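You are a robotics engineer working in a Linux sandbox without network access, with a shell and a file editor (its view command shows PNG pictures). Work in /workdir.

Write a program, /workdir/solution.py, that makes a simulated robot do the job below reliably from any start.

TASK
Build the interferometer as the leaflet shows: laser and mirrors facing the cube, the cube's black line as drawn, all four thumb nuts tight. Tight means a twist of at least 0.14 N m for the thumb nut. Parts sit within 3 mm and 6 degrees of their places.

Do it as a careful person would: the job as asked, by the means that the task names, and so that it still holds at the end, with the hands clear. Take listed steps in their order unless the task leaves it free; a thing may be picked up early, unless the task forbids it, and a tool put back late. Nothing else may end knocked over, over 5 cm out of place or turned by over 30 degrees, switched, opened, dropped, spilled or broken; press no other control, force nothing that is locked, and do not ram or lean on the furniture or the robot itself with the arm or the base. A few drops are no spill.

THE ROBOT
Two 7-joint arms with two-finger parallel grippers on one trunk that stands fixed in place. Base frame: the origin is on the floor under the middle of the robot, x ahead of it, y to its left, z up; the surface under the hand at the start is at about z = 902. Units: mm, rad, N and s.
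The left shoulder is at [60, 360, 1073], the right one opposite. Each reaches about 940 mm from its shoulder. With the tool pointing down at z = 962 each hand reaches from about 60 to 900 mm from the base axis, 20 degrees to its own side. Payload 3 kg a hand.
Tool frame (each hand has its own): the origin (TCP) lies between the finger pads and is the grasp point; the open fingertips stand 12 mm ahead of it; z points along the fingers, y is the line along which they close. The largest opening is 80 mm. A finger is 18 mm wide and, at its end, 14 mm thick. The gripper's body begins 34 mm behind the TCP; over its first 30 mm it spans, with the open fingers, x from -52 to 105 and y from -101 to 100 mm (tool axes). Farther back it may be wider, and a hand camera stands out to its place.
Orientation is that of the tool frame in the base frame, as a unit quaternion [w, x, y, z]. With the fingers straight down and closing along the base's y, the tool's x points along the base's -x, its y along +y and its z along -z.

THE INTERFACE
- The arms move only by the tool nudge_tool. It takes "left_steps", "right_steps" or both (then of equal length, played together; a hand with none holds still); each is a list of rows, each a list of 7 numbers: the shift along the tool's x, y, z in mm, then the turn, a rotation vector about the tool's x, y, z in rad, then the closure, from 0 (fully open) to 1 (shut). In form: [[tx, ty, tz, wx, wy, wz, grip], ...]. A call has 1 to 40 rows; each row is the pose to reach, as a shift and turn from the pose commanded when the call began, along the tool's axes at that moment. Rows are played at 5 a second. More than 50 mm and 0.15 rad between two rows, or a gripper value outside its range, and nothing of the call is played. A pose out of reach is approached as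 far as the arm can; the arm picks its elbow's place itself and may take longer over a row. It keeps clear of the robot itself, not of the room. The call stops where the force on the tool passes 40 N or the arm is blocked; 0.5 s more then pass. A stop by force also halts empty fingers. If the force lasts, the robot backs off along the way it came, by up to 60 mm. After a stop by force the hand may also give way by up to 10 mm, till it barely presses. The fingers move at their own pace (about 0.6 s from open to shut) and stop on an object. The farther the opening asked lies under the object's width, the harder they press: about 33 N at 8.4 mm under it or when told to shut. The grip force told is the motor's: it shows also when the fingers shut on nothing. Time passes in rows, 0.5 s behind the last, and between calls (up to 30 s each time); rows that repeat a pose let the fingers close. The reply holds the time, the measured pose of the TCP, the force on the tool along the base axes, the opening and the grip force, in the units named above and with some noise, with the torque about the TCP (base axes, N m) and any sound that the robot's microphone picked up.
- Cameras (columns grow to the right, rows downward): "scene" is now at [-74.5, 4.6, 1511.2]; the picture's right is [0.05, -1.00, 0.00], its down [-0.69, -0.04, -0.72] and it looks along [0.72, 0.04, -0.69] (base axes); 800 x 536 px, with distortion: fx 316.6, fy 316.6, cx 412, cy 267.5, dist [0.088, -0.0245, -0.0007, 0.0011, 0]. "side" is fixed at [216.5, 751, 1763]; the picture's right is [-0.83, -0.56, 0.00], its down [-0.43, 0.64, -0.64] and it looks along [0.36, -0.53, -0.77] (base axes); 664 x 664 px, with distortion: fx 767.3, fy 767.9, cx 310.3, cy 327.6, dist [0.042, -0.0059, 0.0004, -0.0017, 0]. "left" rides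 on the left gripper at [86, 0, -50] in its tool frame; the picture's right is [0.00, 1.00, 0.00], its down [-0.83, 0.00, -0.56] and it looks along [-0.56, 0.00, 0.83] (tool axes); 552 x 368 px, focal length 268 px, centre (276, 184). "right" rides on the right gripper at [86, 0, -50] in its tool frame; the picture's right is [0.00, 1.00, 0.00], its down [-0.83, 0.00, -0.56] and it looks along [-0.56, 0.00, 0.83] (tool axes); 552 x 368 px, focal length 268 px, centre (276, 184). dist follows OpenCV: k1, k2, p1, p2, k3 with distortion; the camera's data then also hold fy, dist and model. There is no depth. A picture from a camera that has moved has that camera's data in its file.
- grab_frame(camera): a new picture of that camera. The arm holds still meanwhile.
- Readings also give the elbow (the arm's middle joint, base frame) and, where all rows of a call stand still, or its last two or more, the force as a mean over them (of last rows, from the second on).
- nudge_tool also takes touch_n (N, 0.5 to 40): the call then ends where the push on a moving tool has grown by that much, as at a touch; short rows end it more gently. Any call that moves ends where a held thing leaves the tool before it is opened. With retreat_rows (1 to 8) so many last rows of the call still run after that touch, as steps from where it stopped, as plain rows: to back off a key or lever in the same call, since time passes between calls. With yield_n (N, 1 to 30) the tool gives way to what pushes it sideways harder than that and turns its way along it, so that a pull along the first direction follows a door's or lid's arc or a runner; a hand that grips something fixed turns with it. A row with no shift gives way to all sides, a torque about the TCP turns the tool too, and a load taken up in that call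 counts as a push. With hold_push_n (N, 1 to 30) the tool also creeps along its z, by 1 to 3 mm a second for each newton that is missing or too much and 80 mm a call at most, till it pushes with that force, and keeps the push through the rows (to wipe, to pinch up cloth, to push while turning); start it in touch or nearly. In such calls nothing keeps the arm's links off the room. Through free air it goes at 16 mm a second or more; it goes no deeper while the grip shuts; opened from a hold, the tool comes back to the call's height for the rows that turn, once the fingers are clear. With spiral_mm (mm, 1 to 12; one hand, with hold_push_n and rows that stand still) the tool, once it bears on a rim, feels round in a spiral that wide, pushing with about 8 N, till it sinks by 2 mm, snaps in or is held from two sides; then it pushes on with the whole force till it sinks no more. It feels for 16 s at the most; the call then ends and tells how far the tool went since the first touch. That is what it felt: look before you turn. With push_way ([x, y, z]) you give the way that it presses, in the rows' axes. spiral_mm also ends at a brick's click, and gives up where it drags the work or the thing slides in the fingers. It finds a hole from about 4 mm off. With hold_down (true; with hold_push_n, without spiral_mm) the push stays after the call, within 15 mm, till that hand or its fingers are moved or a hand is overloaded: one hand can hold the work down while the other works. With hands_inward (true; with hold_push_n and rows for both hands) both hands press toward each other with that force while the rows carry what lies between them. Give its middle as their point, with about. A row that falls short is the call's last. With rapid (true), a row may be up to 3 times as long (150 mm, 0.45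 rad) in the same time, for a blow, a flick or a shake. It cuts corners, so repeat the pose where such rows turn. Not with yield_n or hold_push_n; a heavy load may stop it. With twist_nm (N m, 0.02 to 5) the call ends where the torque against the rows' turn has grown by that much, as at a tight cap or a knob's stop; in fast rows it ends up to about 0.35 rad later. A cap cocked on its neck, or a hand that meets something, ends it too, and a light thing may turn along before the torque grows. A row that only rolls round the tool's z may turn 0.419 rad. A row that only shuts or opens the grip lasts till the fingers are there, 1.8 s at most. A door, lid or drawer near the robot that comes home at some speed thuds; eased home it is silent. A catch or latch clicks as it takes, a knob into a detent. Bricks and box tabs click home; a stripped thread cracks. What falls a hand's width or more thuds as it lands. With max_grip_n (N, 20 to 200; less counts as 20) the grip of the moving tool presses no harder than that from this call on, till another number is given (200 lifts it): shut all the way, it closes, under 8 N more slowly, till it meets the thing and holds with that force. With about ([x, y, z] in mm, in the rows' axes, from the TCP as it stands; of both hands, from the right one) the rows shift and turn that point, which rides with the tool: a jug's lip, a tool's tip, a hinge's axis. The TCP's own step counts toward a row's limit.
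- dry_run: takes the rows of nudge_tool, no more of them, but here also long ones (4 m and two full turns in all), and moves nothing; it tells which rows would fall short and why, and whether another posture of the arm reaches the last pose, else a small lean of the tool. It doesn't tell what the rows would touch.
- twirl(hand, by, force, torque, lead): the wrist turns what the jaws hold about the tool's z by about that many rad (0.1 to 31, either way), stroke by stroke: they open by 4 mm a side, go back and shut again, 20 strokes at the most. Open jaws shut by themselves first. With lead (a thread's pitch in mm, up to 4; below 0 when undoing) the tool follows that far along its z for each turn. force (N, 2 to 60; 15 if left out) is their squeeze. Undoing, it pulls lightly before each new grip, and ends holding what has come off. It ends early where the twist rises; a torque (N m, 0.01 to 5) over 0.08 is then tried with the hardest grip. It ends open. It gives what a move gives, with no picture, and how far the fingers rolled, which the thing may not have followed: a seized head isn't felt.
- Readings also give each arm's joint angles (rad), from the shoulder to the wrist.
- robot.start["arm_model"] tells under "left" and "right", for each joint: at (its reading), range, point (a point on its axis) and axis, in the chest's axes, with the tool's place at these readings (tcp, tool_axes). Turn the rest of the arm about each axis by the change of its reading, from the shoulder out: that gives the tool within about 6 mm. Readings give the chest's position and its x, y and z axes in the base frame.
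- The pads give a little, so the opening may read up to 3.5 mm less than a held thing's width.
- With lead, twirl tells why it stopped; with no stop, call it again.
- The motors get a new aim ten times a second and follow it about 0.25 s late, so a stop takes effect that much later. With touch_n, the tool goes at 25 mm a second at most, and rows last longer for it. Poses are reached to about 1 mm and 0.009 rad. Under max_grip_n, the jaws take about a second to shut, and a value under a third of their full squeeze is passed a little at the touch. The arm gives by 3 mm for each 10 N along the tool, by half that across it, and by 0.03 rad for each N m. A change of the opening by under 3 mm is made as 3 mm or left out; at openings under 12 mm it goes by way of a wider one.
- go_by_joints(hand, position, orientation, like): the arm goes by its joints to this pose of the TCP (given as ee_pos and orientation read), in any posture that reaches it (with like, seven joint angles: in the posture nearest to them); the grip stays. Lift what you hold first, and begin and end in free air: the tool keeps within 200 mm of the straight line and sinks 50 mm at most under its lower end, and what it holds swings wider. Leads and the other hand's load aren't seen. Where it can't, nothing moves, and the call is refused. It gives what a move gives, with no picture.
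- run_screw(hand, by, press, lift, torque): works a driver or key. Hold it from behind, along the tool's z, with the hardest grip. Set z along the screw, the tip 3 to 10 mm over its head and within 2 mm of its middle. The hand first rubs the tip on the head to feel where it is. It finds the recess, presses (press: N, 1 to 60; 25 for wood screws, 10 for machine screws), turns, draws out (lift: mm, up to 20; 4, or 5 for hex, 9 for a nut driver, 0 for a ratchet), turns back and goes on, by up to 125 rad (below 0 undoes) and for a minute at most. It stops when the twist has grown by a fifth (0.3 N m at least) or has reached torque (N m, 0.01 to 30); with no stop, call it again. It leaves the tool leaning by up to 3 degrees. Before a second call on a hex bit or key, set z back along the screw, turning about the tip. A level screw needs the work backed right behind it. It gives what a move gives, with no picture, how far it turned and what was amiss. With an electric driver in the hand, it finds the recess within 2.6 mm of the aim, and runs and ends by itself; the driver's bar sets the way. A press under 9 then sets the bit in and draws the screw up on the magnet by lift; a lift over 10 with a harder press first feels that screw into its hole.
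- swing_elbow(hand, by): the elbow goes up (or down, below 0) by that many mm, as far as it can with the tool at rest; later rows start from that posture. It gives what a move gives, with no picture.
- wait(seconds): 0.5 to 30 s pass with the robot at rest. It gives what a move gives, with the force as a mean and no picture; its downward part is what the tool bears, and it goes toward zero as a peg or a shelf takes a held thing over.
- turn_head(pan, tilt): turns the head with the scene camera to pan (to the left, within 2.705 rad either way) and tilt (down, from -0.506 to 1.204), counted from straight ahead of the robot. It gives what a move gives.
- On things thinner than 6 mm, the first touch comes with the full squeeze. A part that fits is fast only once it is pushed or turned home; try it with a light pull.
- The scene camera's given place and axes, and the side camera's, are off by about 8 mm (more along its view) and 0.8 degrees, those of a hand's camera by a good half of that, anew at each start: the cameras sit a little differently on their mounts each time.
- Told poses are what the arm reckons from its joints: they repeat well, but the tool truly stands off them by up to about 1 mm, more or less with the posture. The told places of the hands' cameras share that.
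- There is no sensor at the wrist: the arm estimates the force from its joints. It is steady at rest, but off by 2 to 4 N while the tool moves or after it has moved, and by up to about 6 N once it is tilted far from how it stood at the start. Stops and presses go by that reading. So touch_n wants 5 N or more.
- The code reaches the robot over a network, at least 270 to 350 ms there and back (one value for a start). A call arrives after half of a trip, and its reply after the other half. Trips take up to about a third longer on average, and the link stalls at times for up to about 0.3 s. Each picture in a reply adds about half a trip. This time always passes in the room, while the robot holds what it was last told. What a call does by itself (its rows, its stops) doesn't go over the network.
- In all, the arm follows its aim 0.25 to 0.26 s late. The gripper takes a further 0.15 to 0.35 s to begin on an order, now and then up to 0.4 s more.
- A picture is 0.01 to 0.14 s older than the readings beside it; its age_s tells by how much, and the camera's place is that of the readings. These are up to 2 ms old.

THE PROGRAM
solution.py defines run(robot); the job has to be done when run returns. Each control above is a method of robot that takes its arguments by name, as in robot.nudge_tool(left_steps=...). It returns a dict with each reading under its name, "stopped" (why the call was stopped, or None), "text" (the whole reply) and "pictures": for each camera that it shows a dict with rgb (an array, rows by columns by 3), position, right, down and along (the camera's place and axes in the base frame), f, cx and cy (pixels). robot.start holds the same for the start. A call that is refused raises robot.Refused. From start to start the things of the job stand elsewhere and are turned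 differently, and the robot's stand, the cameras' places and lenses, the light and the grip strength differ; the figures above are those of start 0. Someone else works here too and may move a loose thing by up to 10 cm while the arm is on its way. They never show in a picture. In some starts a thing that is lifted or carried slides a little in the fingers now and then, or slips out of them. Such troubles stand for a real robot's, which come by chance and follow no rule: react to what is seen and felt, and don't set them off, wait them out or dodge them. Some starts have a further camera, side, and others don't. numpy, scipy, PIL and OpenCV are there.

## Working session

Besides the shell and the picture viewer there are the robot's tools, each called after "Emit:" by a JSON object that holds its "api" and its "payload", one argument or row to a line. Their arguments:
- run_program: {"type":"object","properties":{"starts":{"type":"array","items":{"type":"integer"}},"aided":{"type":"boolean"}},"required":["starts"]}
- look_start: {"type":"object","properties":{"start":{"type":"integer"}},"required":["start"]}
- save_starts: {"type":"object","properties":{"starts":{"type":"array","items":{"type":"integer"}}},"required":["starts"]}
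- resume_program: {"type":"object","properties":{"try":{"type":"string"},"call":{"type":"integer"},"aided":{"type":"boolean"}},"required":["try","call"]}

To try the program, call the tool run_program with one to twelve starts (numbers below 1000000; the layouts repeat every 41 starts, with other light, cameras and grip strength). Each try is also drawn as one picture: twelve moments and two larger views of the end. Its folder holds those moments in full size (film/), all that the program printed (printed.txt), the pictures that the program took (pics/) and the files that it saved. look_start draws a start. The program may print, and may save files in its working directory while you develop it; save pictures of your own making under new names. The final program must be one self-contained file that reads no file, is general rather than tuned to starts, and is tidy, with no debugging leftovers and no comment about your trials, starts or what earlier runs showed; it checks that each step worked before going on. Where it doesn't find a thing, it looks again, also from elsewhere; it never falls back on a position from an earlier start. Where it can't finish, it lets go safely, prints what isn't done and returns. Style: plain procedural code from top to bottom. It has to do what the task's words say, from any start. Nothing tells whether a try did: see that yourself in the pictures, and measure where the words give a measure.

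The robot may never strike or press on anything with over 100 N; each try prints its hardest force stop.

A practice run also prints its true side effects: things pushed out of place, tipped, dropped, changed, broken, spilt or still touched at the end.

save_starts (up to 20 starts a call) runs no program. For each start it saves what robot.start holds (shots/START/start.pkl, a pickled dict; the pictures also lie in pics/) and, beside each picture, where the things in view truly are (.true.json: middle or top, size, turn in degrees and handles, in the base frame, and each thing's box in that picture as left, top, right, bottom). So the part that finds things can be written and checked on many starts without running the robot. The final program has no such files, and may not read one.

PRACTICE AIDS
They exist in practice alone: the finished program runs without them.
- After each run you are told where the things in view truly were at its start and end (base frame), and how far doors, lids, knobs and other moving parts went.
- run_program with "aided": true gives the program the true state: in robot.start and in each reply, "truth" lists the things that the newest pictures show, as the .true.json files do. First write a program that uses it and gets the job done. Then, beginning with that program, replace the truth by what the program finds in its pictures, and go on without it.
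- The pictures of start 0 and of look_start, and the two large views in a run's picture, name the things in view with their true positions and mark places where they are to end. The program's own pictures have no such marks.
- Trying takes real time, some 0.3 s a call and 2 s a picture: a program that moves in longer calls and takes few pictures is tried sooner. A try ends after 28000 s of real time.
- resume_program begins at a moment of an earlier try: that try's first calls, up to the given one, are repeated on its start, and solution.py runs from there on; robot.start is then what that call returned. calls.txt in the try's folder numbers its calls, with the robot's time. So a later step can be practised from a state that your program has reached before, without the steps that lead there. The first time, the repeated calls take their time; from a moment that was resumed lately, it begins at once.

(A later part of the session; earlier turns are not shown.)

```bash
cd /workdir; cat src/p4.py src/p5.py
```

```text
# Moving the arms

DOWN = np.diag([-1., 1., -1.])
EMPTY = 1.5


def command(name, **arguments):
    world['calls'] = world.get('calls', 0) + 1  # DEV
    reply = getattr(world['robot'], name)(**arguments)
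    world['reading'].update({key: value for key, value in reply.items() if key.startswith(HANDS)})
    plan = world['carrying']
    if plan and (opening(plan['hand']) < EMPTY or 'left the tool' in (reply.get('stopped') or '')):
        raise RuntimeError(f'the {plan["thing"]["kind"]} slipped out of the fingers')
    return reply


def tool(hand):
    w, x, y, z = world['reading'][hand + '_orientation']
    return frame(Rotation.from_quat([x, y, z, w]).as_matrix(), world['reading'][hand + '_ee_pos'])


def opening(hand):
    return world['reading'][hand + '_width']


def posture(hand, poses):
    """For tool poses: the last joint's angle from the middle of its range, and the room left to the arm's limits."""
    shoulder, middle, half_range = world['arms'][hand]
    along = poses[..., :3, 2]
    flange = poses[..., :3, 3] - 207 * along - shoulder
    forearm = unit(flange)
    for _ in range(3):
        side = unit(forearm - along * dot(forearm, along))
        wrist = flange - 88 * side
        span = norm(wrist, axis=-1, keepdims=True)
        out = wrist / span
        dip = .21 + np.arccos(np.clip((393 ** 2 + span ** 2 - 327 ** 2) / (2 * 393 * span), -1, 1))
        forearm = out * np.cos(dip) - unit(UP - out * out[..., 2:]) * np.sin(dip)
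    roll = wrap(np.arctan2(-dot(side, poses[..., :3, 1]), -dot(side, poses[..., :3, 0])) - middle)
    bend = np.arccos(np.clip(dot(forearm, along), -1, 1))
    room = np.min([712 - span, span - 240, 100 * (half_range - .2 - abs(roll)), 100 * (bend - .3)], 0)
    return roll[..., 0], room[..., 0]


def tilt_and_yaw(pose):
    tilt = swing(-UP, pose[:3, 2])
    return tilt, yaw_of(turn(-tilt) @ pose[:3, :3] @ DOWN)


def tool_pose(place, yaw, tilt=(0, 0, 0)):
    return frame(turn(tilt) @ turn([0, 0, yaw]) @ DOWN, place)


def path(hand, start, goal, stride=35.):
    """Poses along the straight way to the goal, turning the way round that the wrist allows."""
    (tilt0, yaw0), (tilt1, yaw1) = tilt_and_yaw(start), tilt_and_yaw(goal)
    shift = goal[:3, 3] - start[:3, 3]
    for spin in sorted(wrap(yaw1 - yaw0) + np.array([0, -2, 2]) * np.pi, key=abs):
        count = int(max(norm(shift) / stride, (abs(spin) + norm(tilt1 - tilt0)) / .125)) + 1
        poses = np.array([tool_pose(start[:3, 3] + k * shift, yaw0 + k * spin, tilt0 + k * (tilt1 - tilt0))
                          for k in np.linspace(0, 1, count + 1)])
        if abs(np.diff(posture(hand, poses)[0])).max() < 2:
            break
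    return poses[1:]


def play(hand, poses, **options):
    """Send poses to the arm. Returns why it stopped early, or None."""
    for first in range(0, len(poses), 20):
        base = inv(tool(hand))
        rows = [frame_to_twist(base @ pose).tolist() + [world['closure'][hand]] for pose in poses[first:first + 20]]
        rows = stress(hand, rows)  # DEV
        stopped = command('nudge_tool', **{hand + '_steps': rows}, **options)['stopped']
        if rows[-1][6] != world['closure'][hand]: set_jaws(hand, 0)  # DEV
        if stopped:
            return stopped
    return None


def shift(hand, steps, **options):
    """Shift the tool by steps along the base axes. Axes with no step stay where they are."""
    for first in range(0, len(steps), 40):
        rows = (np.array(steps[first:first + 40]) - (steps[first - 1] if first else 0)) @ tool(hand)[:3, :3]
        rows = [[*row, 0., 0., 0., world['closure'][hand]] for row in rows.tolist()]
        stopped = command('nudge_tool', **{hand + '_steps': rows}, **options)['stopped']
        if stopped:
            return stopped
    return None


def skeleton(hand, angles):
    """The places and axes of an arm's joints, and its tool's pose, at these joint angles."""
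    arm = world['arm model'][hand]
    pose, places, axes = world['chest'], [], []
    for point, axis, change in zip(arm['point'], arm['axis'], angles - arm['at']):
        places.append(carry(pose, point))
        axes.append(pose[:3, :3] @ axis)
        rotation = turn(np.multiply(change, axis))
        pose = pose @ frame(rotation, point - rotation @ point)
    return np.array(places), np.array(axes), pose @ frame(np.transpose(arm['tool_axes']), arm['tcp'])


def joints_for(hand, angles, goal):
    """Joint angles that reach a near goal with the least change, and the way they can change with the tool at rest."""
    for _ in range(3):
        places, axes, pose = skeleton(hand, angles)
        jacobian = np.c_[np.cross(axes, pose[:3, 3] - places) / 1000, axes].T
        miss = np.r_[(goal - pose)[:3, 3] / 1000, cv2.Rodrigues(goal[:3, :3] @ pose[:3, :3].T)[0].ravel()]
        angles = angles + jacobian.T @ np.linalg.solve(jacobian @ jacobian.T + 1e-5 * np.eye(6), miss)
    return angles, np.linalg.svd(jacobian)[2][-1]


def arm_is_free(hand, angles):
    """Whether the joints keep off their limits and the arm keeps off the bench's corner posts."""
    low, high = np.transpose(world['arm model'][hand]['range'])
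    places, axes, _ = skeleton(hand, angles)
    shoulder, elbow, wrist = places[0], places[3], places[5]
    spine = [elbow + 55 * axes[3], elbow - 55 * axes[3], places[2], (shoulder + places[2]) / 2, *np.linspace(elbow, wrist, 7)]
    gaps = np.maximum(abs(carry(inv(world['plate']), spine)[:, None, :2] - POSTS) - POST_RADIUS, 0)
    return (abs(angles - (low + high) / 2) < (high - low) / 2 - .07).all() and norm(gaps, axis=2).min() > 82


def forecast(hand, angles, poses):
    """How many of the poses the arm can follow from these joint angles, and how awkward it stands by then."""
    count = 0
    for pose in poses:
        following = joints_for(hand, angles, pose)[0]
        if not arm_is_free(hand, following):
            break
        angles, count = following, count + 1
    return count, abs(angles[2])


def arrange_elbow(hand, poses, tolerance=1.):
    """Swing the elbow, if need be, to where the arm can follow most of the poses. Returns how many that are."""
    angles = np.array(world['reading'][hand + '_joint angles'])
    count, awkward = forecast(hand, angles, poses)
    if count == len(poses) and awkward < tolerance:
        return count
    here, modelled = tool(hand), skeleton(hand, angles)[2]
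    best = (100 * count - awkward + .3 * tolerance, count, [])
    for side in (1, -1):
        chain, way = [angles], side * joints_for(hand, angles, modelled)[1]
        for _ in range(14):
            following, onward = joints_for(hand, chain[-1] + .3 * way, modelled)
            if not arm_is_free(hand, following) and arm_is_free(hand, chain[-1]):
                break
            chain, way = chain + [following], onward * np.sign(onward @ way)
            count, awkward = forecast(hand, following, poses)
            best = max(best, (100 * count - awkward - .02 * len(chain), count, chain[1:]), key=lambda option: option[0])
    x, y, z, w = Rotation.from_matrix(here[:3, :3]).as_quat()
    try:
        for following in best[2]:
            command('go_by_joints', hand=hand, position=here[:3, 3].tolist(), orientation=[w, x, y, z], like=following.tolist())
    except world['robot'].Refused as refusal:
        print(f'The {hand} elbow stays short of its best place: {refusal}')
    return forecast(hand, np.array(world['reading'][hand + '_joint angles']), poses)[0]


def follow(hand, poses):
    """Go through the poses in free air."""
    while len(poses):
        count = arrange_elbow(hand, poses)
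        stopped = play(hand, poses[:count]) if count else 'no room for the arm'
        miss = frame_to_twist(inv(poses[count - 1]) @ tool(hand))
        if stopped or norm(miss[:3]) > 12 or norm(miss[3:]) > .08:
            raise RuntimeError(f'the {hand} hand did not arrive ({stopped})')
        poses = poses[count:]


def go_up(hand, height):
    follow(hand, path(hand, tool(hand), raised(tool(hand), height), 14.))


def set_jaws(hand, width):
    world['closure'][hand] = float(np.clip(1 - width / 80, 0, 1))
    command('nudge_tool', **{hand + '_steps': [[0., 0., 0., 0., 0., 0., world['closure'][hand]]]})


def snapshot(hand):
    picture = command('grab_frame', camera=hand)['pictures'][hand]
    pose = tool(hand)
    return make_view(picture, pose @ world['mount'][hand], [(finger_model(opening(hand)), pose)], hand=hand, tool=pose)


def azimuth(hand, point):
    way = point - world['arms'][hand][0]
    return np.arctan2(way[1], way[0])


def side_of(hand):
    return 1 if hand == 'left' else -1


def other_hand(hand):
    return HANDS[hand == 'left']


def nearest_hands(place):
    return sorted(HANDS, key=lambda hand: norm(place - world['arms'][hand][0]))


def parking(hand):
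    """Where the idle hand waits: high up and as far out as the bench's corner post allows."""
    shoulder, side = world['arms'][hand][0], side_of(hand)
    post = carry(world['plate'], [*POSTS[hand == 'right'], 0])
    way = side * min(.15, side * azimuth(hand, post) - np.arcsin(min(128 / norm((post - shoulder)[:2]), 1)))
    return tool_pose(shoulder + [450 * np.cos(way), 450 * np.sin(way), 160], way)


# Keeping clear of things

MAP_CORNER, MAP_SIZE = np.array([-520, -700]), (1150, 1450)
MARGINS = (1.5, 3, 5, 8, 14)


def skin(boxes, spacing):
    """Points on the faces of boxes."""
    points = []
    for box in np.reshape(boxes, (-1, 3, 2)):
        block = grid(*[np.linspace(low, high, int((high - low) / spacing) + 2) for low, high in box]).reshape(-1, 3)
        points.append(block[(block[:, :, None] == box).any((1, 2))])
    return np.vstack(points)


HAND_BODY = np.vstack(
    [skin([(-23, 23, -103, 103, -60, -33), (-54, -23, -18, 18, -86, -45), (73, 114, -17, 17, -86, -46)], 8),
     skin([(-32, 32, -103, 103, -106, -68), (32, 73, -17, 17, -106, -68)], 14)]
    + [circle(2, (0, 0), 99, level, 30)[0] for level in range(-270, -119, 30)])
FINGER = skin([(-9.5, 9.5, 0, 15, -9, 12), (-11, 11, 3, 21, -21, -13), (-12, 12, 7, 28, -33, -25)], 5)


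def hand_points(width):
    finger = FINGER + [0, width / 2, 0]
    return np.vstack([finger, finger * [1, -1, 1], HAND_BODY])


def within(area, x, y):
    return (x > area[0]) & (x < area[1]) & (y > area[2]) & (y < area[3])


def ground_level(x, y):
    """The height of table, mats and plate in the plate's frame."""
    on_mat = within(MAT_AREAS[0], x, y) | within(MAT_AREAS[1], x, y)
    return np.where(within(PLATE_AREA, x, y), 0., np.where(on_mat, MAT_LEVEL, TABLE_LEVEL))


def solids(*without):
    """Everything that stands on the bench as (model, pose) pairs."""
    found = [(thing['model'], thing['pose']) for thing in world['things']
             if thing['pose'] is not None and not any(thing is other for other in without)]
    return found + ([(RACK, world['rack'])] if world['rack'] is not None else [])


def surroundings(*without):
    """Everything that can hide a part from a camera."""
    return solids(*without) + [(LEAFLET, world['leaflet'] @ LEAFLET_LEAN), (PLATE_BODY, world['plate'])]


def height_maps(*without):
    """For each margin, how high the hand has to stay above each place of the bench."""
    x, y = np.ogrid[:MAP_SIZE[0], :MAP_SIZE[1]]
    x, y = x + MAP_CORNER[0], y + MAP_CORNER[1]
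    ground = ground_level(x, y).astype(np.float32)
    height = np.full(MAP_SIZE, -50, np.float32)
    for area, level in FURNITURE:
        height[within(area, x, y)] = level
    to_leaflet = inv(world['leaflet']) @ world['plate']
    behind, beside = [row[0] * x + row[1] * y + row[3] for row in to_leaflet[:2]]
    slope = np.minimum((behind + 1) * LEAFLET_LEAN[2, 2] / LEAFLET_LEAN[0, 2], 262) + TABLE_LEVEL
    height = np.where(within(LEAFLET_AREA, behind, beside), slope, height).astype(np.float32)
    for model, pose in solids(*without) + [(PLATE, world['plate'])]:
        for piece in model['pieces']:
            points = carry(inv(world['plate']) @ pose, piece)
            cells = np.round(points[:, :2] - MAP_CORNER).astype(np.int32)
            low, high = np.clip([cells.min(0), cells.max(0) + 1], 0, MAP_SIZE)
            patch = height[low[0]:high[0], low[1]:high[1]]
            if patch.size:
                outline = cv2.convexHull(np.ascontiguousarray((cells - low)[:, ::-1], np.int32))
                covered = cv2.fillConvexPoly(np.zeros(patch.shape, np.uint8), outline, 1) > 0
                patch[covered] = np.maximum(patch[covered], points[:, 2].max())
    maps = []
    for margin in MARGINS:
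        disc = cv2.getStructuringElement(cv2.MORPH_ELLIPSE, (2 * int(margin) + 1,) * 2)
        maps.append(np.maximum(cv2.dilate(height, disc) + margin * .7, cv2.dilate(ground, disc) + 2))
    return maps


def shortfalls(maps, poses, points):
    """For each height map and pose, how far points that ride with the pose reach below that map."""
    poses = (inv(world['plate']) @ np.reshape(poses, (-1, 4, 4))).astype(np.float32)
    found = []
    for some in np.array_split(poses, len(poses) * len(points) // 100000 + 1):
        moved = some[:, :3, :3] @ points.T.astype(np.float32) + some[:, :3, 3:]
        row, column = [np.clip(moved[:, k] - int(MAP_CORNER[k]) + .5, 0, MAP_SIZE[k] - 1).astype(np.int32) for k in (0, 1)]
        cell = row * MAP_SIZE[1] + column
        found.append([(height.ravel()[cell] - moved[:, 2]).max(1) for height in maps])
    return np.hstack(found)


def clearance(maps, poses, points):
    """For each pose, the widest margin that points riding with it keep from everything (0 if they touch)."""
    poses = np.reshape(poses, (-1, 4, 4))
    hopeful = shortfalls(maps[:1], poses, points[::17])[0] < 0
    margins = np.zeros(len(poses))
    margins[hopeful] = (np.array(MARGINS)[:, None] * (shortfalls(maps, poses[hopeful], points) < 0)).max(0)
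    return margins


def routes(hand, start, goal, stride, straighten):
    """Ways to the goal as poses: the direct one, and bent ones that draw the hand in or out at either end.

    If asked, the fingers point straight down in between, with the wrist rolled a little less far than at the ends.
    """
    for pulls in itertools.product((0, 50, 120, 220, -70), repeat=2):
        stops = [start, goal]
        for end, pull in zip((start, goal), pulls):
            way = azimuth(hand, end[:3, 3])
            stop = upright(-pull * np.cos(way), -pull * np.sin(way), 0) @ end
            if straighten:
                stop = tool_pose(stop[:3, 3], .85 * posture(hand, end)[0] - posture(hand, tool_pose(stop[:3, 3], 0))[0])
            stops[-1:-1] = [stop] * bool(pull or straighten)
        yield np.vstack([[start]] + [path(hand, a, b, stride) for a, b in zip(stops, stops[1:])])


def travel(hand, goal, load=None):
    """Go to the goal over everything on the bench.

    A load is a held thing. It gets room to slide in the fingers, but so that a fall does little harm it is carried no
    higher than that and kept away from the placed parts.
    """
    start, points, stride = tool(hand), hand_points(opening(hand)), 15. if load else 32.
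    built = np.reshape([thing['pose'][:2, 3] for thing in world['things'] if load and thing['step'] is not None], (-1, 2))
    if load:
        outline = carry(load['held'], load['model']['edges'][::2, :3])
        points = np.vstack([points, outline, outline - 22 * start[2, :3]])
    maps, least_room = height_maps(load), min(0, *posture(hand, np.array([start, goal]))[1]) - 3
    for straighten in (False, True):
        options = []
        for route in routes(hand, start, goal, stride, straighten):
            index, heights = np.arange(len(route)), route[:, 2, 3]
            needed = heights + shortfalls(maps, route, points)
            lowest = np.where((index % index[-1] > 0) & bool(load), heights.min(), heights)
            exposed = (norm(route[:, None, :2, 3] - built, axis=2) < 65).any(1)
            for widest in range(len(MARGINS)):
                floor = np.maximum(needed[np.minimum(2 * np.minimum(index, index[::-1]), widest), index], lowest)
                poses = route.copy()
                poses[:, 2, 3] = (floor - stride * np.maximum(abs(index[:, None] - index) - .5, 0)).max(1)
                cost = stride * (1 + (poses[:, 2, 3] - heights.min()) / 60 + 5 * exposed).sum() + 6000 / MARGINS[widest]
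                options += [(cost, poses)] * bool(posture(hand, poses)[1].min() > least_room)
        if options:
            break
    else:
        raise RuntimeError(f'no free way for the {hand} hand')
    poses = min(options, key=lambda option: option[0])[1]
    follow(hand, np.vstack([path(hand, start, poses[0], stride), poses[1:], path(hand, poses[-1], goal, stride)]))


def viewpoint(hand, target, distance, yaw, pitch, maps):
    """The free tool pose most like the wished one that has the target in the middle of the camera's picture.

    The yaw counts from the arm's own direction, the pitch from fingers straight down. Returns cost and pose.
    """
    changes = grid(np.arange(-12, 12) * np.pi / 12, np.arange(-.6, .85, .1) - pitch, [1, .85, 1.2]).reshape(-1, 3)
    heading = azimuth(hand, target) + yaw
    poses = np.array([frame(turn([0, 0, heading + a]) @ turn([0, -pitch - b, 0]) @ DOWN) for a, b, _ in changes])
    aims = carry(world['mount'][hand], np.outer(changes[:, 2] * distance, [0, -.1, 1]))
    poses[:, :3, 3] = target - (poses[:, :3, :3] @ aims[:, :, None])[:, :, 0]
    cost = .5 * abs(changes[:, 0]) + abs(changes[:, 1]) + 2 * abs(changes[:, 2] - 1)
    order = [k for k in np.argsort(cost) if posture(hand, poses[k])[1] > 5 and leaves_room(hand, poses[k])]
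    for k in order:
        eye = (poses[k] @ world['mount'][hand])[:3, 3]
        to_leaflet = inv(world['leaflet'] @ LEAFLET_LEAN)
        hidden = blocked(LEAFLET, carry(to_leaflet, target[None]), carry(to_leaflet, eye))[0]
        if not hidden and clearance(maps, poses[k], hand_points(80))[0] >= MARGINS[-1]:
            return cost[k], poses[k]
    return np.inf, None


def leaves_room(hand, poses):
    """Whether the hand and wrist at tool poses stay on their side of the other, parked arm."""
    other = other_hand(hand)
    way = azimuth(other, parking(other)[:3, 3])
    across = side_of(hand) * np.array([-np.sin(way), np.cos(way), 0])
    distance = (poses[..., :3, 3] - world['arms'][other][0]) @ across
    return np.minimum(distance + 40, distance - 250 * poses[..., :3, 2] @ across) > 240


def park(hand):
    if norm(tool(hand)[:3, 3] - parking(hand)[:3, 3]) > 20:
        travel(hand, parking(hand))
        arrange_elbow(hand, [parking(hand)], .3)


def look(hand, target, distance, yaw=0., pitch=-.2):
    """Take a picture of a place with the empty hand. Returns a list with the view, empty if there is none to be had."""
    pose = viewpoint(hand, target, distance, yaw, pitch, height_maps())[1]
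    if pose is None:
        return []
    park(other_hand(hand))
    if world['closure'][hand] > 0:
        set_jaws(hand, 80)
    travel(hand, pose)
    return [snapshot(hand)]
```

```bash
cd /workdir; cat src/p6.py src/dev_tools.py
```

```text
# Planning how to take a part and where to put it

OPEN_TO_TAKE, OPEN_TO_LEAVE = 14, 8
LEANS = (0., -.22, .22, -.45, .45, -.7, .7)
SQUARE = (0., 0.)
PAD = grid(np.linspace(-8, 8, 9), [1], np.linspace(-5, 11, 9)).reshape(-1, 3)


def pad_places(model, axis, box, reach):
    """Places for the middle of the pads: all over a grip, and where the fingertips just clear the ground on any side."""
    ranges = []
    for k, (low, high) in enumerate(box):
        count = 0 if k == axis else int(np.ceil((high - low - 4) / 20))
        values = list((low + high) / 2 + np.arange(-count, count + 1) * (high - low - 4) / max(2 * count, 1))
        for value in (model['corners'][:, k].min() + reach[k], model['corners'][:, k].max() - reach[k]):
            values += [value] * bool(k != axis and low - 8 < value < high + 8)
        ranges.append(values)
    return grid(*ranges).reshape(-1, 3)


def holds(model, skew=SQUARE):
    """The ways to hold a part: tool poses in its frame, the widths gripped, and how insecure each way is.

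    A skew is a turn of the hand about its x and z, out of square with the part's faces.
    """
    if ('holds', skew) not in model:
        found = []
        for (axis, box), side, angle in itertools.product(model['grips'], (1, -1), np.radians(np.arange(0, 360, 7.5))):
            box, across = np.reshape(box, (3, 2)), side * EYE[axis]
            along = turn(angle * across) @ -EYE[axis - 1]
            rotation = np.c_[np.cross(across, along), across, along] @ turn([skew[0], 0, skew[1]])
            thickness = (box[axis, 1] - box[axis, 0]) / np.cos(norm(skew))
            width = thickness + 20 * np.tan(norm(skew))
            hand, pads = hand_points(width + 2) @ rotation.T, [PAD * [1, way * (thickness / 2 - 2), 1] @ rotation.T for way in (1, -1)]
            reach = 2.6 + abs(rotation) @ [9.5, (width + 44) / 2, 9]
            for centre in pad_places(model, axis, box, reach) if width < 75 else []:
                origin = centre - 3 * rotation[:, 2]
                contact = min(inside(model, pad + origin).mean() for pad in pads)
                near = hand[norm(hand + origin - model['middle'], axis=1) < model['radius'] + 1] if contact > .1 else None
                if near is not None and not inside(model, near + origin, .5).any():
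                    lever = norm(np.cross(across, model.get('meets', centre_of_mass(model)) - centre))
                    found.append((frame(rotation, origin), width, .06 / contact + .3 * (1 - contact) + .008 * lever))
        model['holds', skew] = [np.array([row[k] for row in found]).reshape(shape) for k, shape in enumerate([(-1, 4, 4), -1, -1])]
    return model['holds', skew]


def tipped(model, pose, tools, lean):
    """Tool poses that hold a resting part tipped over the edge of its foot, and whether it falls back from there."""
    corners, centre = carry(pose, model['corners']), carry(pose, centre_of_mass(model))
    feet = corners[corners[:, 2] < corners[:, 2].min() + 1]
    way = np.sign(lean) * unit(np.cross(tools[:, :3, 1], UP))
    pivot = feet[(way @ feet.T).argmax(1)]
    tips = np.tile(frame(), (len(tools), 1, 1))
    tips[:, :3, :3] = Rotation.from_rotvec(abs(lean) * np.cross(UP, way)).as_matrix()
    tips[:, :3, 3] = pivot - dot(tips[:, :3, :3], pivot[:, None])[..., 0]
    tips[:, 2, 3] = corners[:, 2].min() - (tips[:, 2, :3] @ corners.T).min(1)
    return tips @ tools, np.arctan2(dot(pivot - centre, way)[:, 0], centre[2] - pivot[:, 2]) > abs(lean) + .1


def hold_costs(hand, model, pose, maps, slack, tilt_cost, lean=0., skew=SQUARE):
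    """For each hold, what it costs with the part at this pose, and which of the part's look-alike poses suits it best.

    With a lean, hand and part are tipped by that angle about the line along which the fingers close.
    """
    tools, widths, _ = holds(model, skew)
    alike = np.array([pose @ upright(0, 0, 0, 2 * np.pi * k / model['turns']) for k in range(model['turns'])])
    costs = np.full((len(alike), len(tools)), np.inf)
    i, k = np.nonzero((alike[:, 2, :3] @ tools[:, :3, 2].T < -np.cos(1.35 + abs(lean))) & (abs(alike[:, 2, :3] @ tools[:, :3, 1].T) < .42))
    poses = alike[i] @ tools[k]
    if lean and len(poses):
        poses, falls_back = tipped(model, pose, poses, lean)
        i, k, poses = [values[falls_back & (poses[:, 2, 2] < -np.cos(1.35))] for values in (i, k, poses)]
    roll, room = posture(hand, poses)
    room = np.minimum(room, posture(hand, raised(poses, 80))[1]) * leaves_room(hand, poses)
    margin = np.zeros(len(poses))
    for width in set(widths[k]):
        chosen = (room > 0) & (widths[k] == width)
        margin[chosen] = clearance(maps, poses[chosen], hand_points(min(width + slack, 80)))
    cost = tilt_cost * np.arccos(np.clip(-poses[:, 2, 2], -1, 1)) + 1 / np.maximum(margin, 1) + .3 * np.maximum(1 - room / 25, 0)
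    cost += .03 * abs(roll) + 2 * abs(lean)
    for failed in world['failures'][hand]:
        cost += .4 * (norm((poses - failed)[:, :3] * [100, 100, 100, 1], axis=(1, 2)) < 50)
    costs[i, k] = np.where(margin > 0, cost, np.inf)
    return costs.min(0), alike, costs.argmin(0)


def steadiness(model, rest):
    """The angle by which a resting part can be tipped before it falls over."""
    corners = (model['corners'] - centre_of_mass(model)) @ rest.T
    feet = corners[corners[:, 2] < corners[:, 2].min() + 1]
    return np.arctan2((feet @ circle(2, (0, 0), 1, 0, 16)[0].T).max(0).min(), -corners[:, 2].min())


def free_spots(model, maps, near):
    """A few places of flat ground off the plate with room round them, near a point and where both hands reach."""
    local = grid(np.arange(-320, 180, 15), np.arange(-420, 480, 15), [0]).reshape(-1, 3)
    local[:, 2] = ground_level(local[:, 0], local[:, 1])
    ring = np.vstack([circle(2, (0, 0), share * model['radius'] + 4, 0, 16)[0] for share in (.3, .6, .9)])
    around = local[:, None] + ring
    flat = (ground_level(around[..., 0], around[..., 1]) == local[:, 2:]).all(1) & (local[:, 2] < 0)
    spots = carry(world['plate'], local[flat])
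    poses = [frame(EYE, spot) for spot in spots]
    free = clearance(maps, poses, 1.4 * ring + 5 * UP) >= MARGINS[-1]
    crowding = sum(clearance(maps, poses, circle(2, (0, 0), radius, 16, 40)[0]) < MARGINS[-1] for radius in (60, 85, 110))
    chosen = []
    for wish in [near] + list(carry(world['plate'], [(-200, 25, 0), (-100, 300, 0), (-100, -250, 0), (-150, 170, 0), (-150, -120, 0)])):
        cost = np.where(free, norm(spots - wish, axis=1) + 45 * crowding, np.inf)
        if free.any():
            chosen.append(spots[cost.argmin()])
            free &= norm(spots - chosen[-1], axis=1) > 70
    return chosen


def stages(thing, maps, any_way_up):
    """Poses in which a thing can be set down on the way."""
    model, found = thing['model'], []
    spots = free_spots(model, maps, carry(thing['pose'], model['middle']))
    for rest in rests(model) if any_way_up else [EYE]:
        yaws = np.arange(0, 2 * np.pi / (model['turns'] if abs(rest[2, 2]) > .99 else 1), np.pi / 4)
        if steadiness(model, rest) > .2 and rest[2, 2] > thing['pose'][2, 2] - .5:
            found += [resting(model, turn([0, 0, yaw]) @ rest, spot) for spot in spots for yaw in yaws]
    return found


def plan_move(thing, target, leans=LEANS[:1], skew=SQUARE):
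    """Plan to bring a thing to its target, or else the first of several moves that get it there.

    With no target, any free place some way off will do.
    """
    model, maps = thing['model'], height_maps(thing)
    tools, widths, insecure = holds(model, skew)
    taking = {hand: hold_costs(hand, model, thing['pose'], maps, OPEN_TO_TAKE, .5, skew=skew) for hand in HANDS}
    ends = [(hand, None, 0., hold_costs(hand, model, target, maps, OPEN_TO_LEAVE, 1.5)) for hand in HANDS if target is not None]
    direct = min([(taking[hand][0] + leaving[0] + insecure).min() for hand, _, _, leaving in ends], default=np.inf)
    ideal = min([(leaving[0] + insecure).min() for *_, leaving in ends], default=0)
    places = []
    if direct > ideal + 1.1 and min(taking[hand][0].min(initial=np.inf) for hand in HANDS) < np.inf:
        places = stages(thing, maps, len(leans) > 1 or target is None)
    for (n, pose), hand, lean in itertools.product(enumerate(places), HANDS, leans):
        ends.append((hand, n, lean, hold_costs(hand, model, pose, maps, OPEN_TO_TAKE, .5, lean, skew)))
    to_go = {None: 0.}
    for n, pose in enumerate(places):
        to_go[n] = abs(norm((pose - thing['pose'])[:2, 3]) - 220) / 150 - pose[2, 2] if target is None else np.inf
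    for _ in range(4):
        onward = {hand: np.min([leaving[0] + to_go[n] for by, n, _, leaving in ends if by == hand] + [insecure + np.inf], 0) for hand in HANDS}
        for hand, n, lean, again in ends:
            if n is not None and not lean:
                to_go[n] = min(to_go[n], (again[0] + insecure + onward[hand]).min())
    best = dict(cost=np.inf)
    for hand, n, lean, leaving in ends:
        cost = taking[hand][0] + insecure + leaving[0] + to_go[n]
        k = cost.argmin()
        if cost[k] < best['cost']:
            start, end = [alike[choice[k]] for _, alike, choice in (taking[hand], leaving)]
            best = dict(cost=cost[k], hand=hand, thing=thing, hold=tools[k], width=widths[k], start=start, end=end,
                        lean=lean, skew=norm(skew), final=n is None)
    return best


def taking_cost(thing, skews, without=()):
    maps = height_maps(thing, *without)
    return min(hold_costs(hand, thing['model'], thing['pose'], maps, OPEN_TO_TAKE, .5, skew=skew)[0].min(initial=99) for hand in HANDS for skew in skews)


def plans_for(loose, kind, target):
    """Batches of plans that help to get a part of this kind to the target, from the plainest to the most roundabout."""
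    wanted = [thing for thing in loose if thing['kind'] == kind]
    for thing in loose:
        if within(PLATE_AREA, *carry(inv(world['plate']) @ thing['pose'], thing['model']['middle'])[:2]):
            for leans in (LEANS[:1], LEANS[:3]) if thing['kind'] == kind else ():
                yield [plan_move(thing, target, leans)]
            yield [plan_move(thing, None)]
    yield [plan_move(thing, target) for thing in wanted if thing['pose'][2, 2] > .9]
    for leans in (LEANS[:3], LEANS):
        yield [plan_move(thing, target, leans) for thing in wanted]
    for size in (0., .12, .22, .32, .42):
        skews = sorted({tuple(skew) for skew in circle(2, (0, 0), size, 0, 8)[0][:, :2]})
        yield [plan_move(thing, None, skew=skew) for thing in wanted for skew in skews if size]
        for thing in wanted:
            near = [other for other in loose if 0 < norm((thing['pose'] - other['pose'])[:2, 3]) < 190]
            if near and taking_cost(thing, skews, near) < taking_cost(thing, skews) - .3:
                for other in sorted(near, key=lambda other: taking_cost(thing, skews, [other]) + norm((thing['pose'] - other['pose'])[:2, 3]) / 100):
                    yield [plan_move(other, None)]


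def plan_step(kind, target):
    """The next move towards having a part of this kind at the target.

    What has fallen on the plate is dealt with first. If need be, a part in the way is moved, or the part is first
    brought into the open with a skew hold.
    """
    loose = [thing for thing in world['things'] if thing['step'] is None and thing['pose'] is not None]
    for plans in plans_for(loose, kind, target):
        if min([plan['cost'] for plan in plans], default=np.inf) < np.inf:
            return min(plans, key=lambda plan: plan['cost'])
    for thing in loose:
        if thing['kind'] == kind:
            forget(thing, thing['pose'][:3, 3])
    raise LookupError(f'no {kind} can be taken')


def plan_set_down(plan):
    """Change a plan so that the thing that is held goes to a free spot."""
    hand, thing, model = plan['hand'], plan['thing'], plan['thing']['model']
    maps, options = height_maps(thing), []
    for spot, yaw in itertools.product(free_spots(model, maps, tool(hand)[:3, 3]), np.arange(12) * np.pi / 6):
        for pose in (plan['end'], plan['start']):
            end = resting(model, turn([0, 0, yaw]) @ pose[:3, :3], spot)
            goal = end @ inv(thing['held'])
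            if posture(hand, raised(goal, 80))[1] > 0 and clearance(maps, goal, hand_points(plan['width'] + OPEN_TO_LEAVE))[0]:
                options.append((norm(goal - tool(hand)) + 300 * (1 - end[2, 2]) + 30 * abs(posture(hand, goal)[0]), end))
    return dict(plan, final=False, lean=0., end=min(options, key=lambda option: option[0])[1] if options else plan['start'])


np.set_printoptions(precision=2, suppress=True, linewidth=200)
def note(*a):
    with open('log.txt', 'a') as f:
        print(*[round(float(x), 2) if isinstance(x, (float, np.floating)) else x for x in a], file=f)
def tw(pose):
    return (frame_to_twist(pose) * [1, 1, 1, 57.3, 57.3, 57.3]).round(1)
def keep(tag, view, items=()):
    im = cv2.resize((255 * (view['rgb'][..., ::-1] / 255.) ** .7).astype(np.uint8), None, fx=2, fy=2, interpolation=cv2.INTER_CUBIC)
    for m, X in items:
        rows = visible_edges(m, X, view, [(a, b) for a, b in items if b is not X])
        for q in (project(view, carry(inv(view['camera']) @ X, rows[:, :3])) + .5) * 2 - .5:
            im[int(round(q[1])), int(round(q[0]))] = (0, 255, 0)
    world['n'] = world.get('n', 0) + 1
    cv2.imwrite(f"k{world['n']:03d}_{tag}.jpg", im, [cv2.IMWRITE_JPEG_QUALITY, 93])
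import pickle
def save_world(tag):
    w = {k: v for k, v in world.items() if k not in ('robot', 'things', 'reading', 'carrying')}
    w['things'] = [{k: v for k, v in t.items() if k != 'model'} for t in world['things']]
    pickle.dump(w, open(f"w{world.get('calls', 0):04d}_{tag}.pkl", 'wb'))
def load_world(robot, path):
    w = pickle.load(open(path, 'rb'))
    for t in w['things']: t['model'] = MODELS[t['kind']]
    world.update(w, robot=robot, reading=dict(robot.start), carrying=None)

STRESS, SEED = 0., 0
def stress(hand, rows):
    if world['carrying'] and world.get('drop in') is not None:
        if world['drop in'] < len(rows):
            k, world['drop in'] = world['drop in'], None
            thing = world['carrying']['thing']; thing['drops'] = thing.get('drops', 0) + 1
            rows = rows[:k + 1]; rows.append(rows[-1][:6] + [max(0., 1 - (opening(hand) + 8) / 80)])
            note('  DROP', thing['kind'], k)
        else:
            world['drop in'] -= len(rows)
    return rows
```

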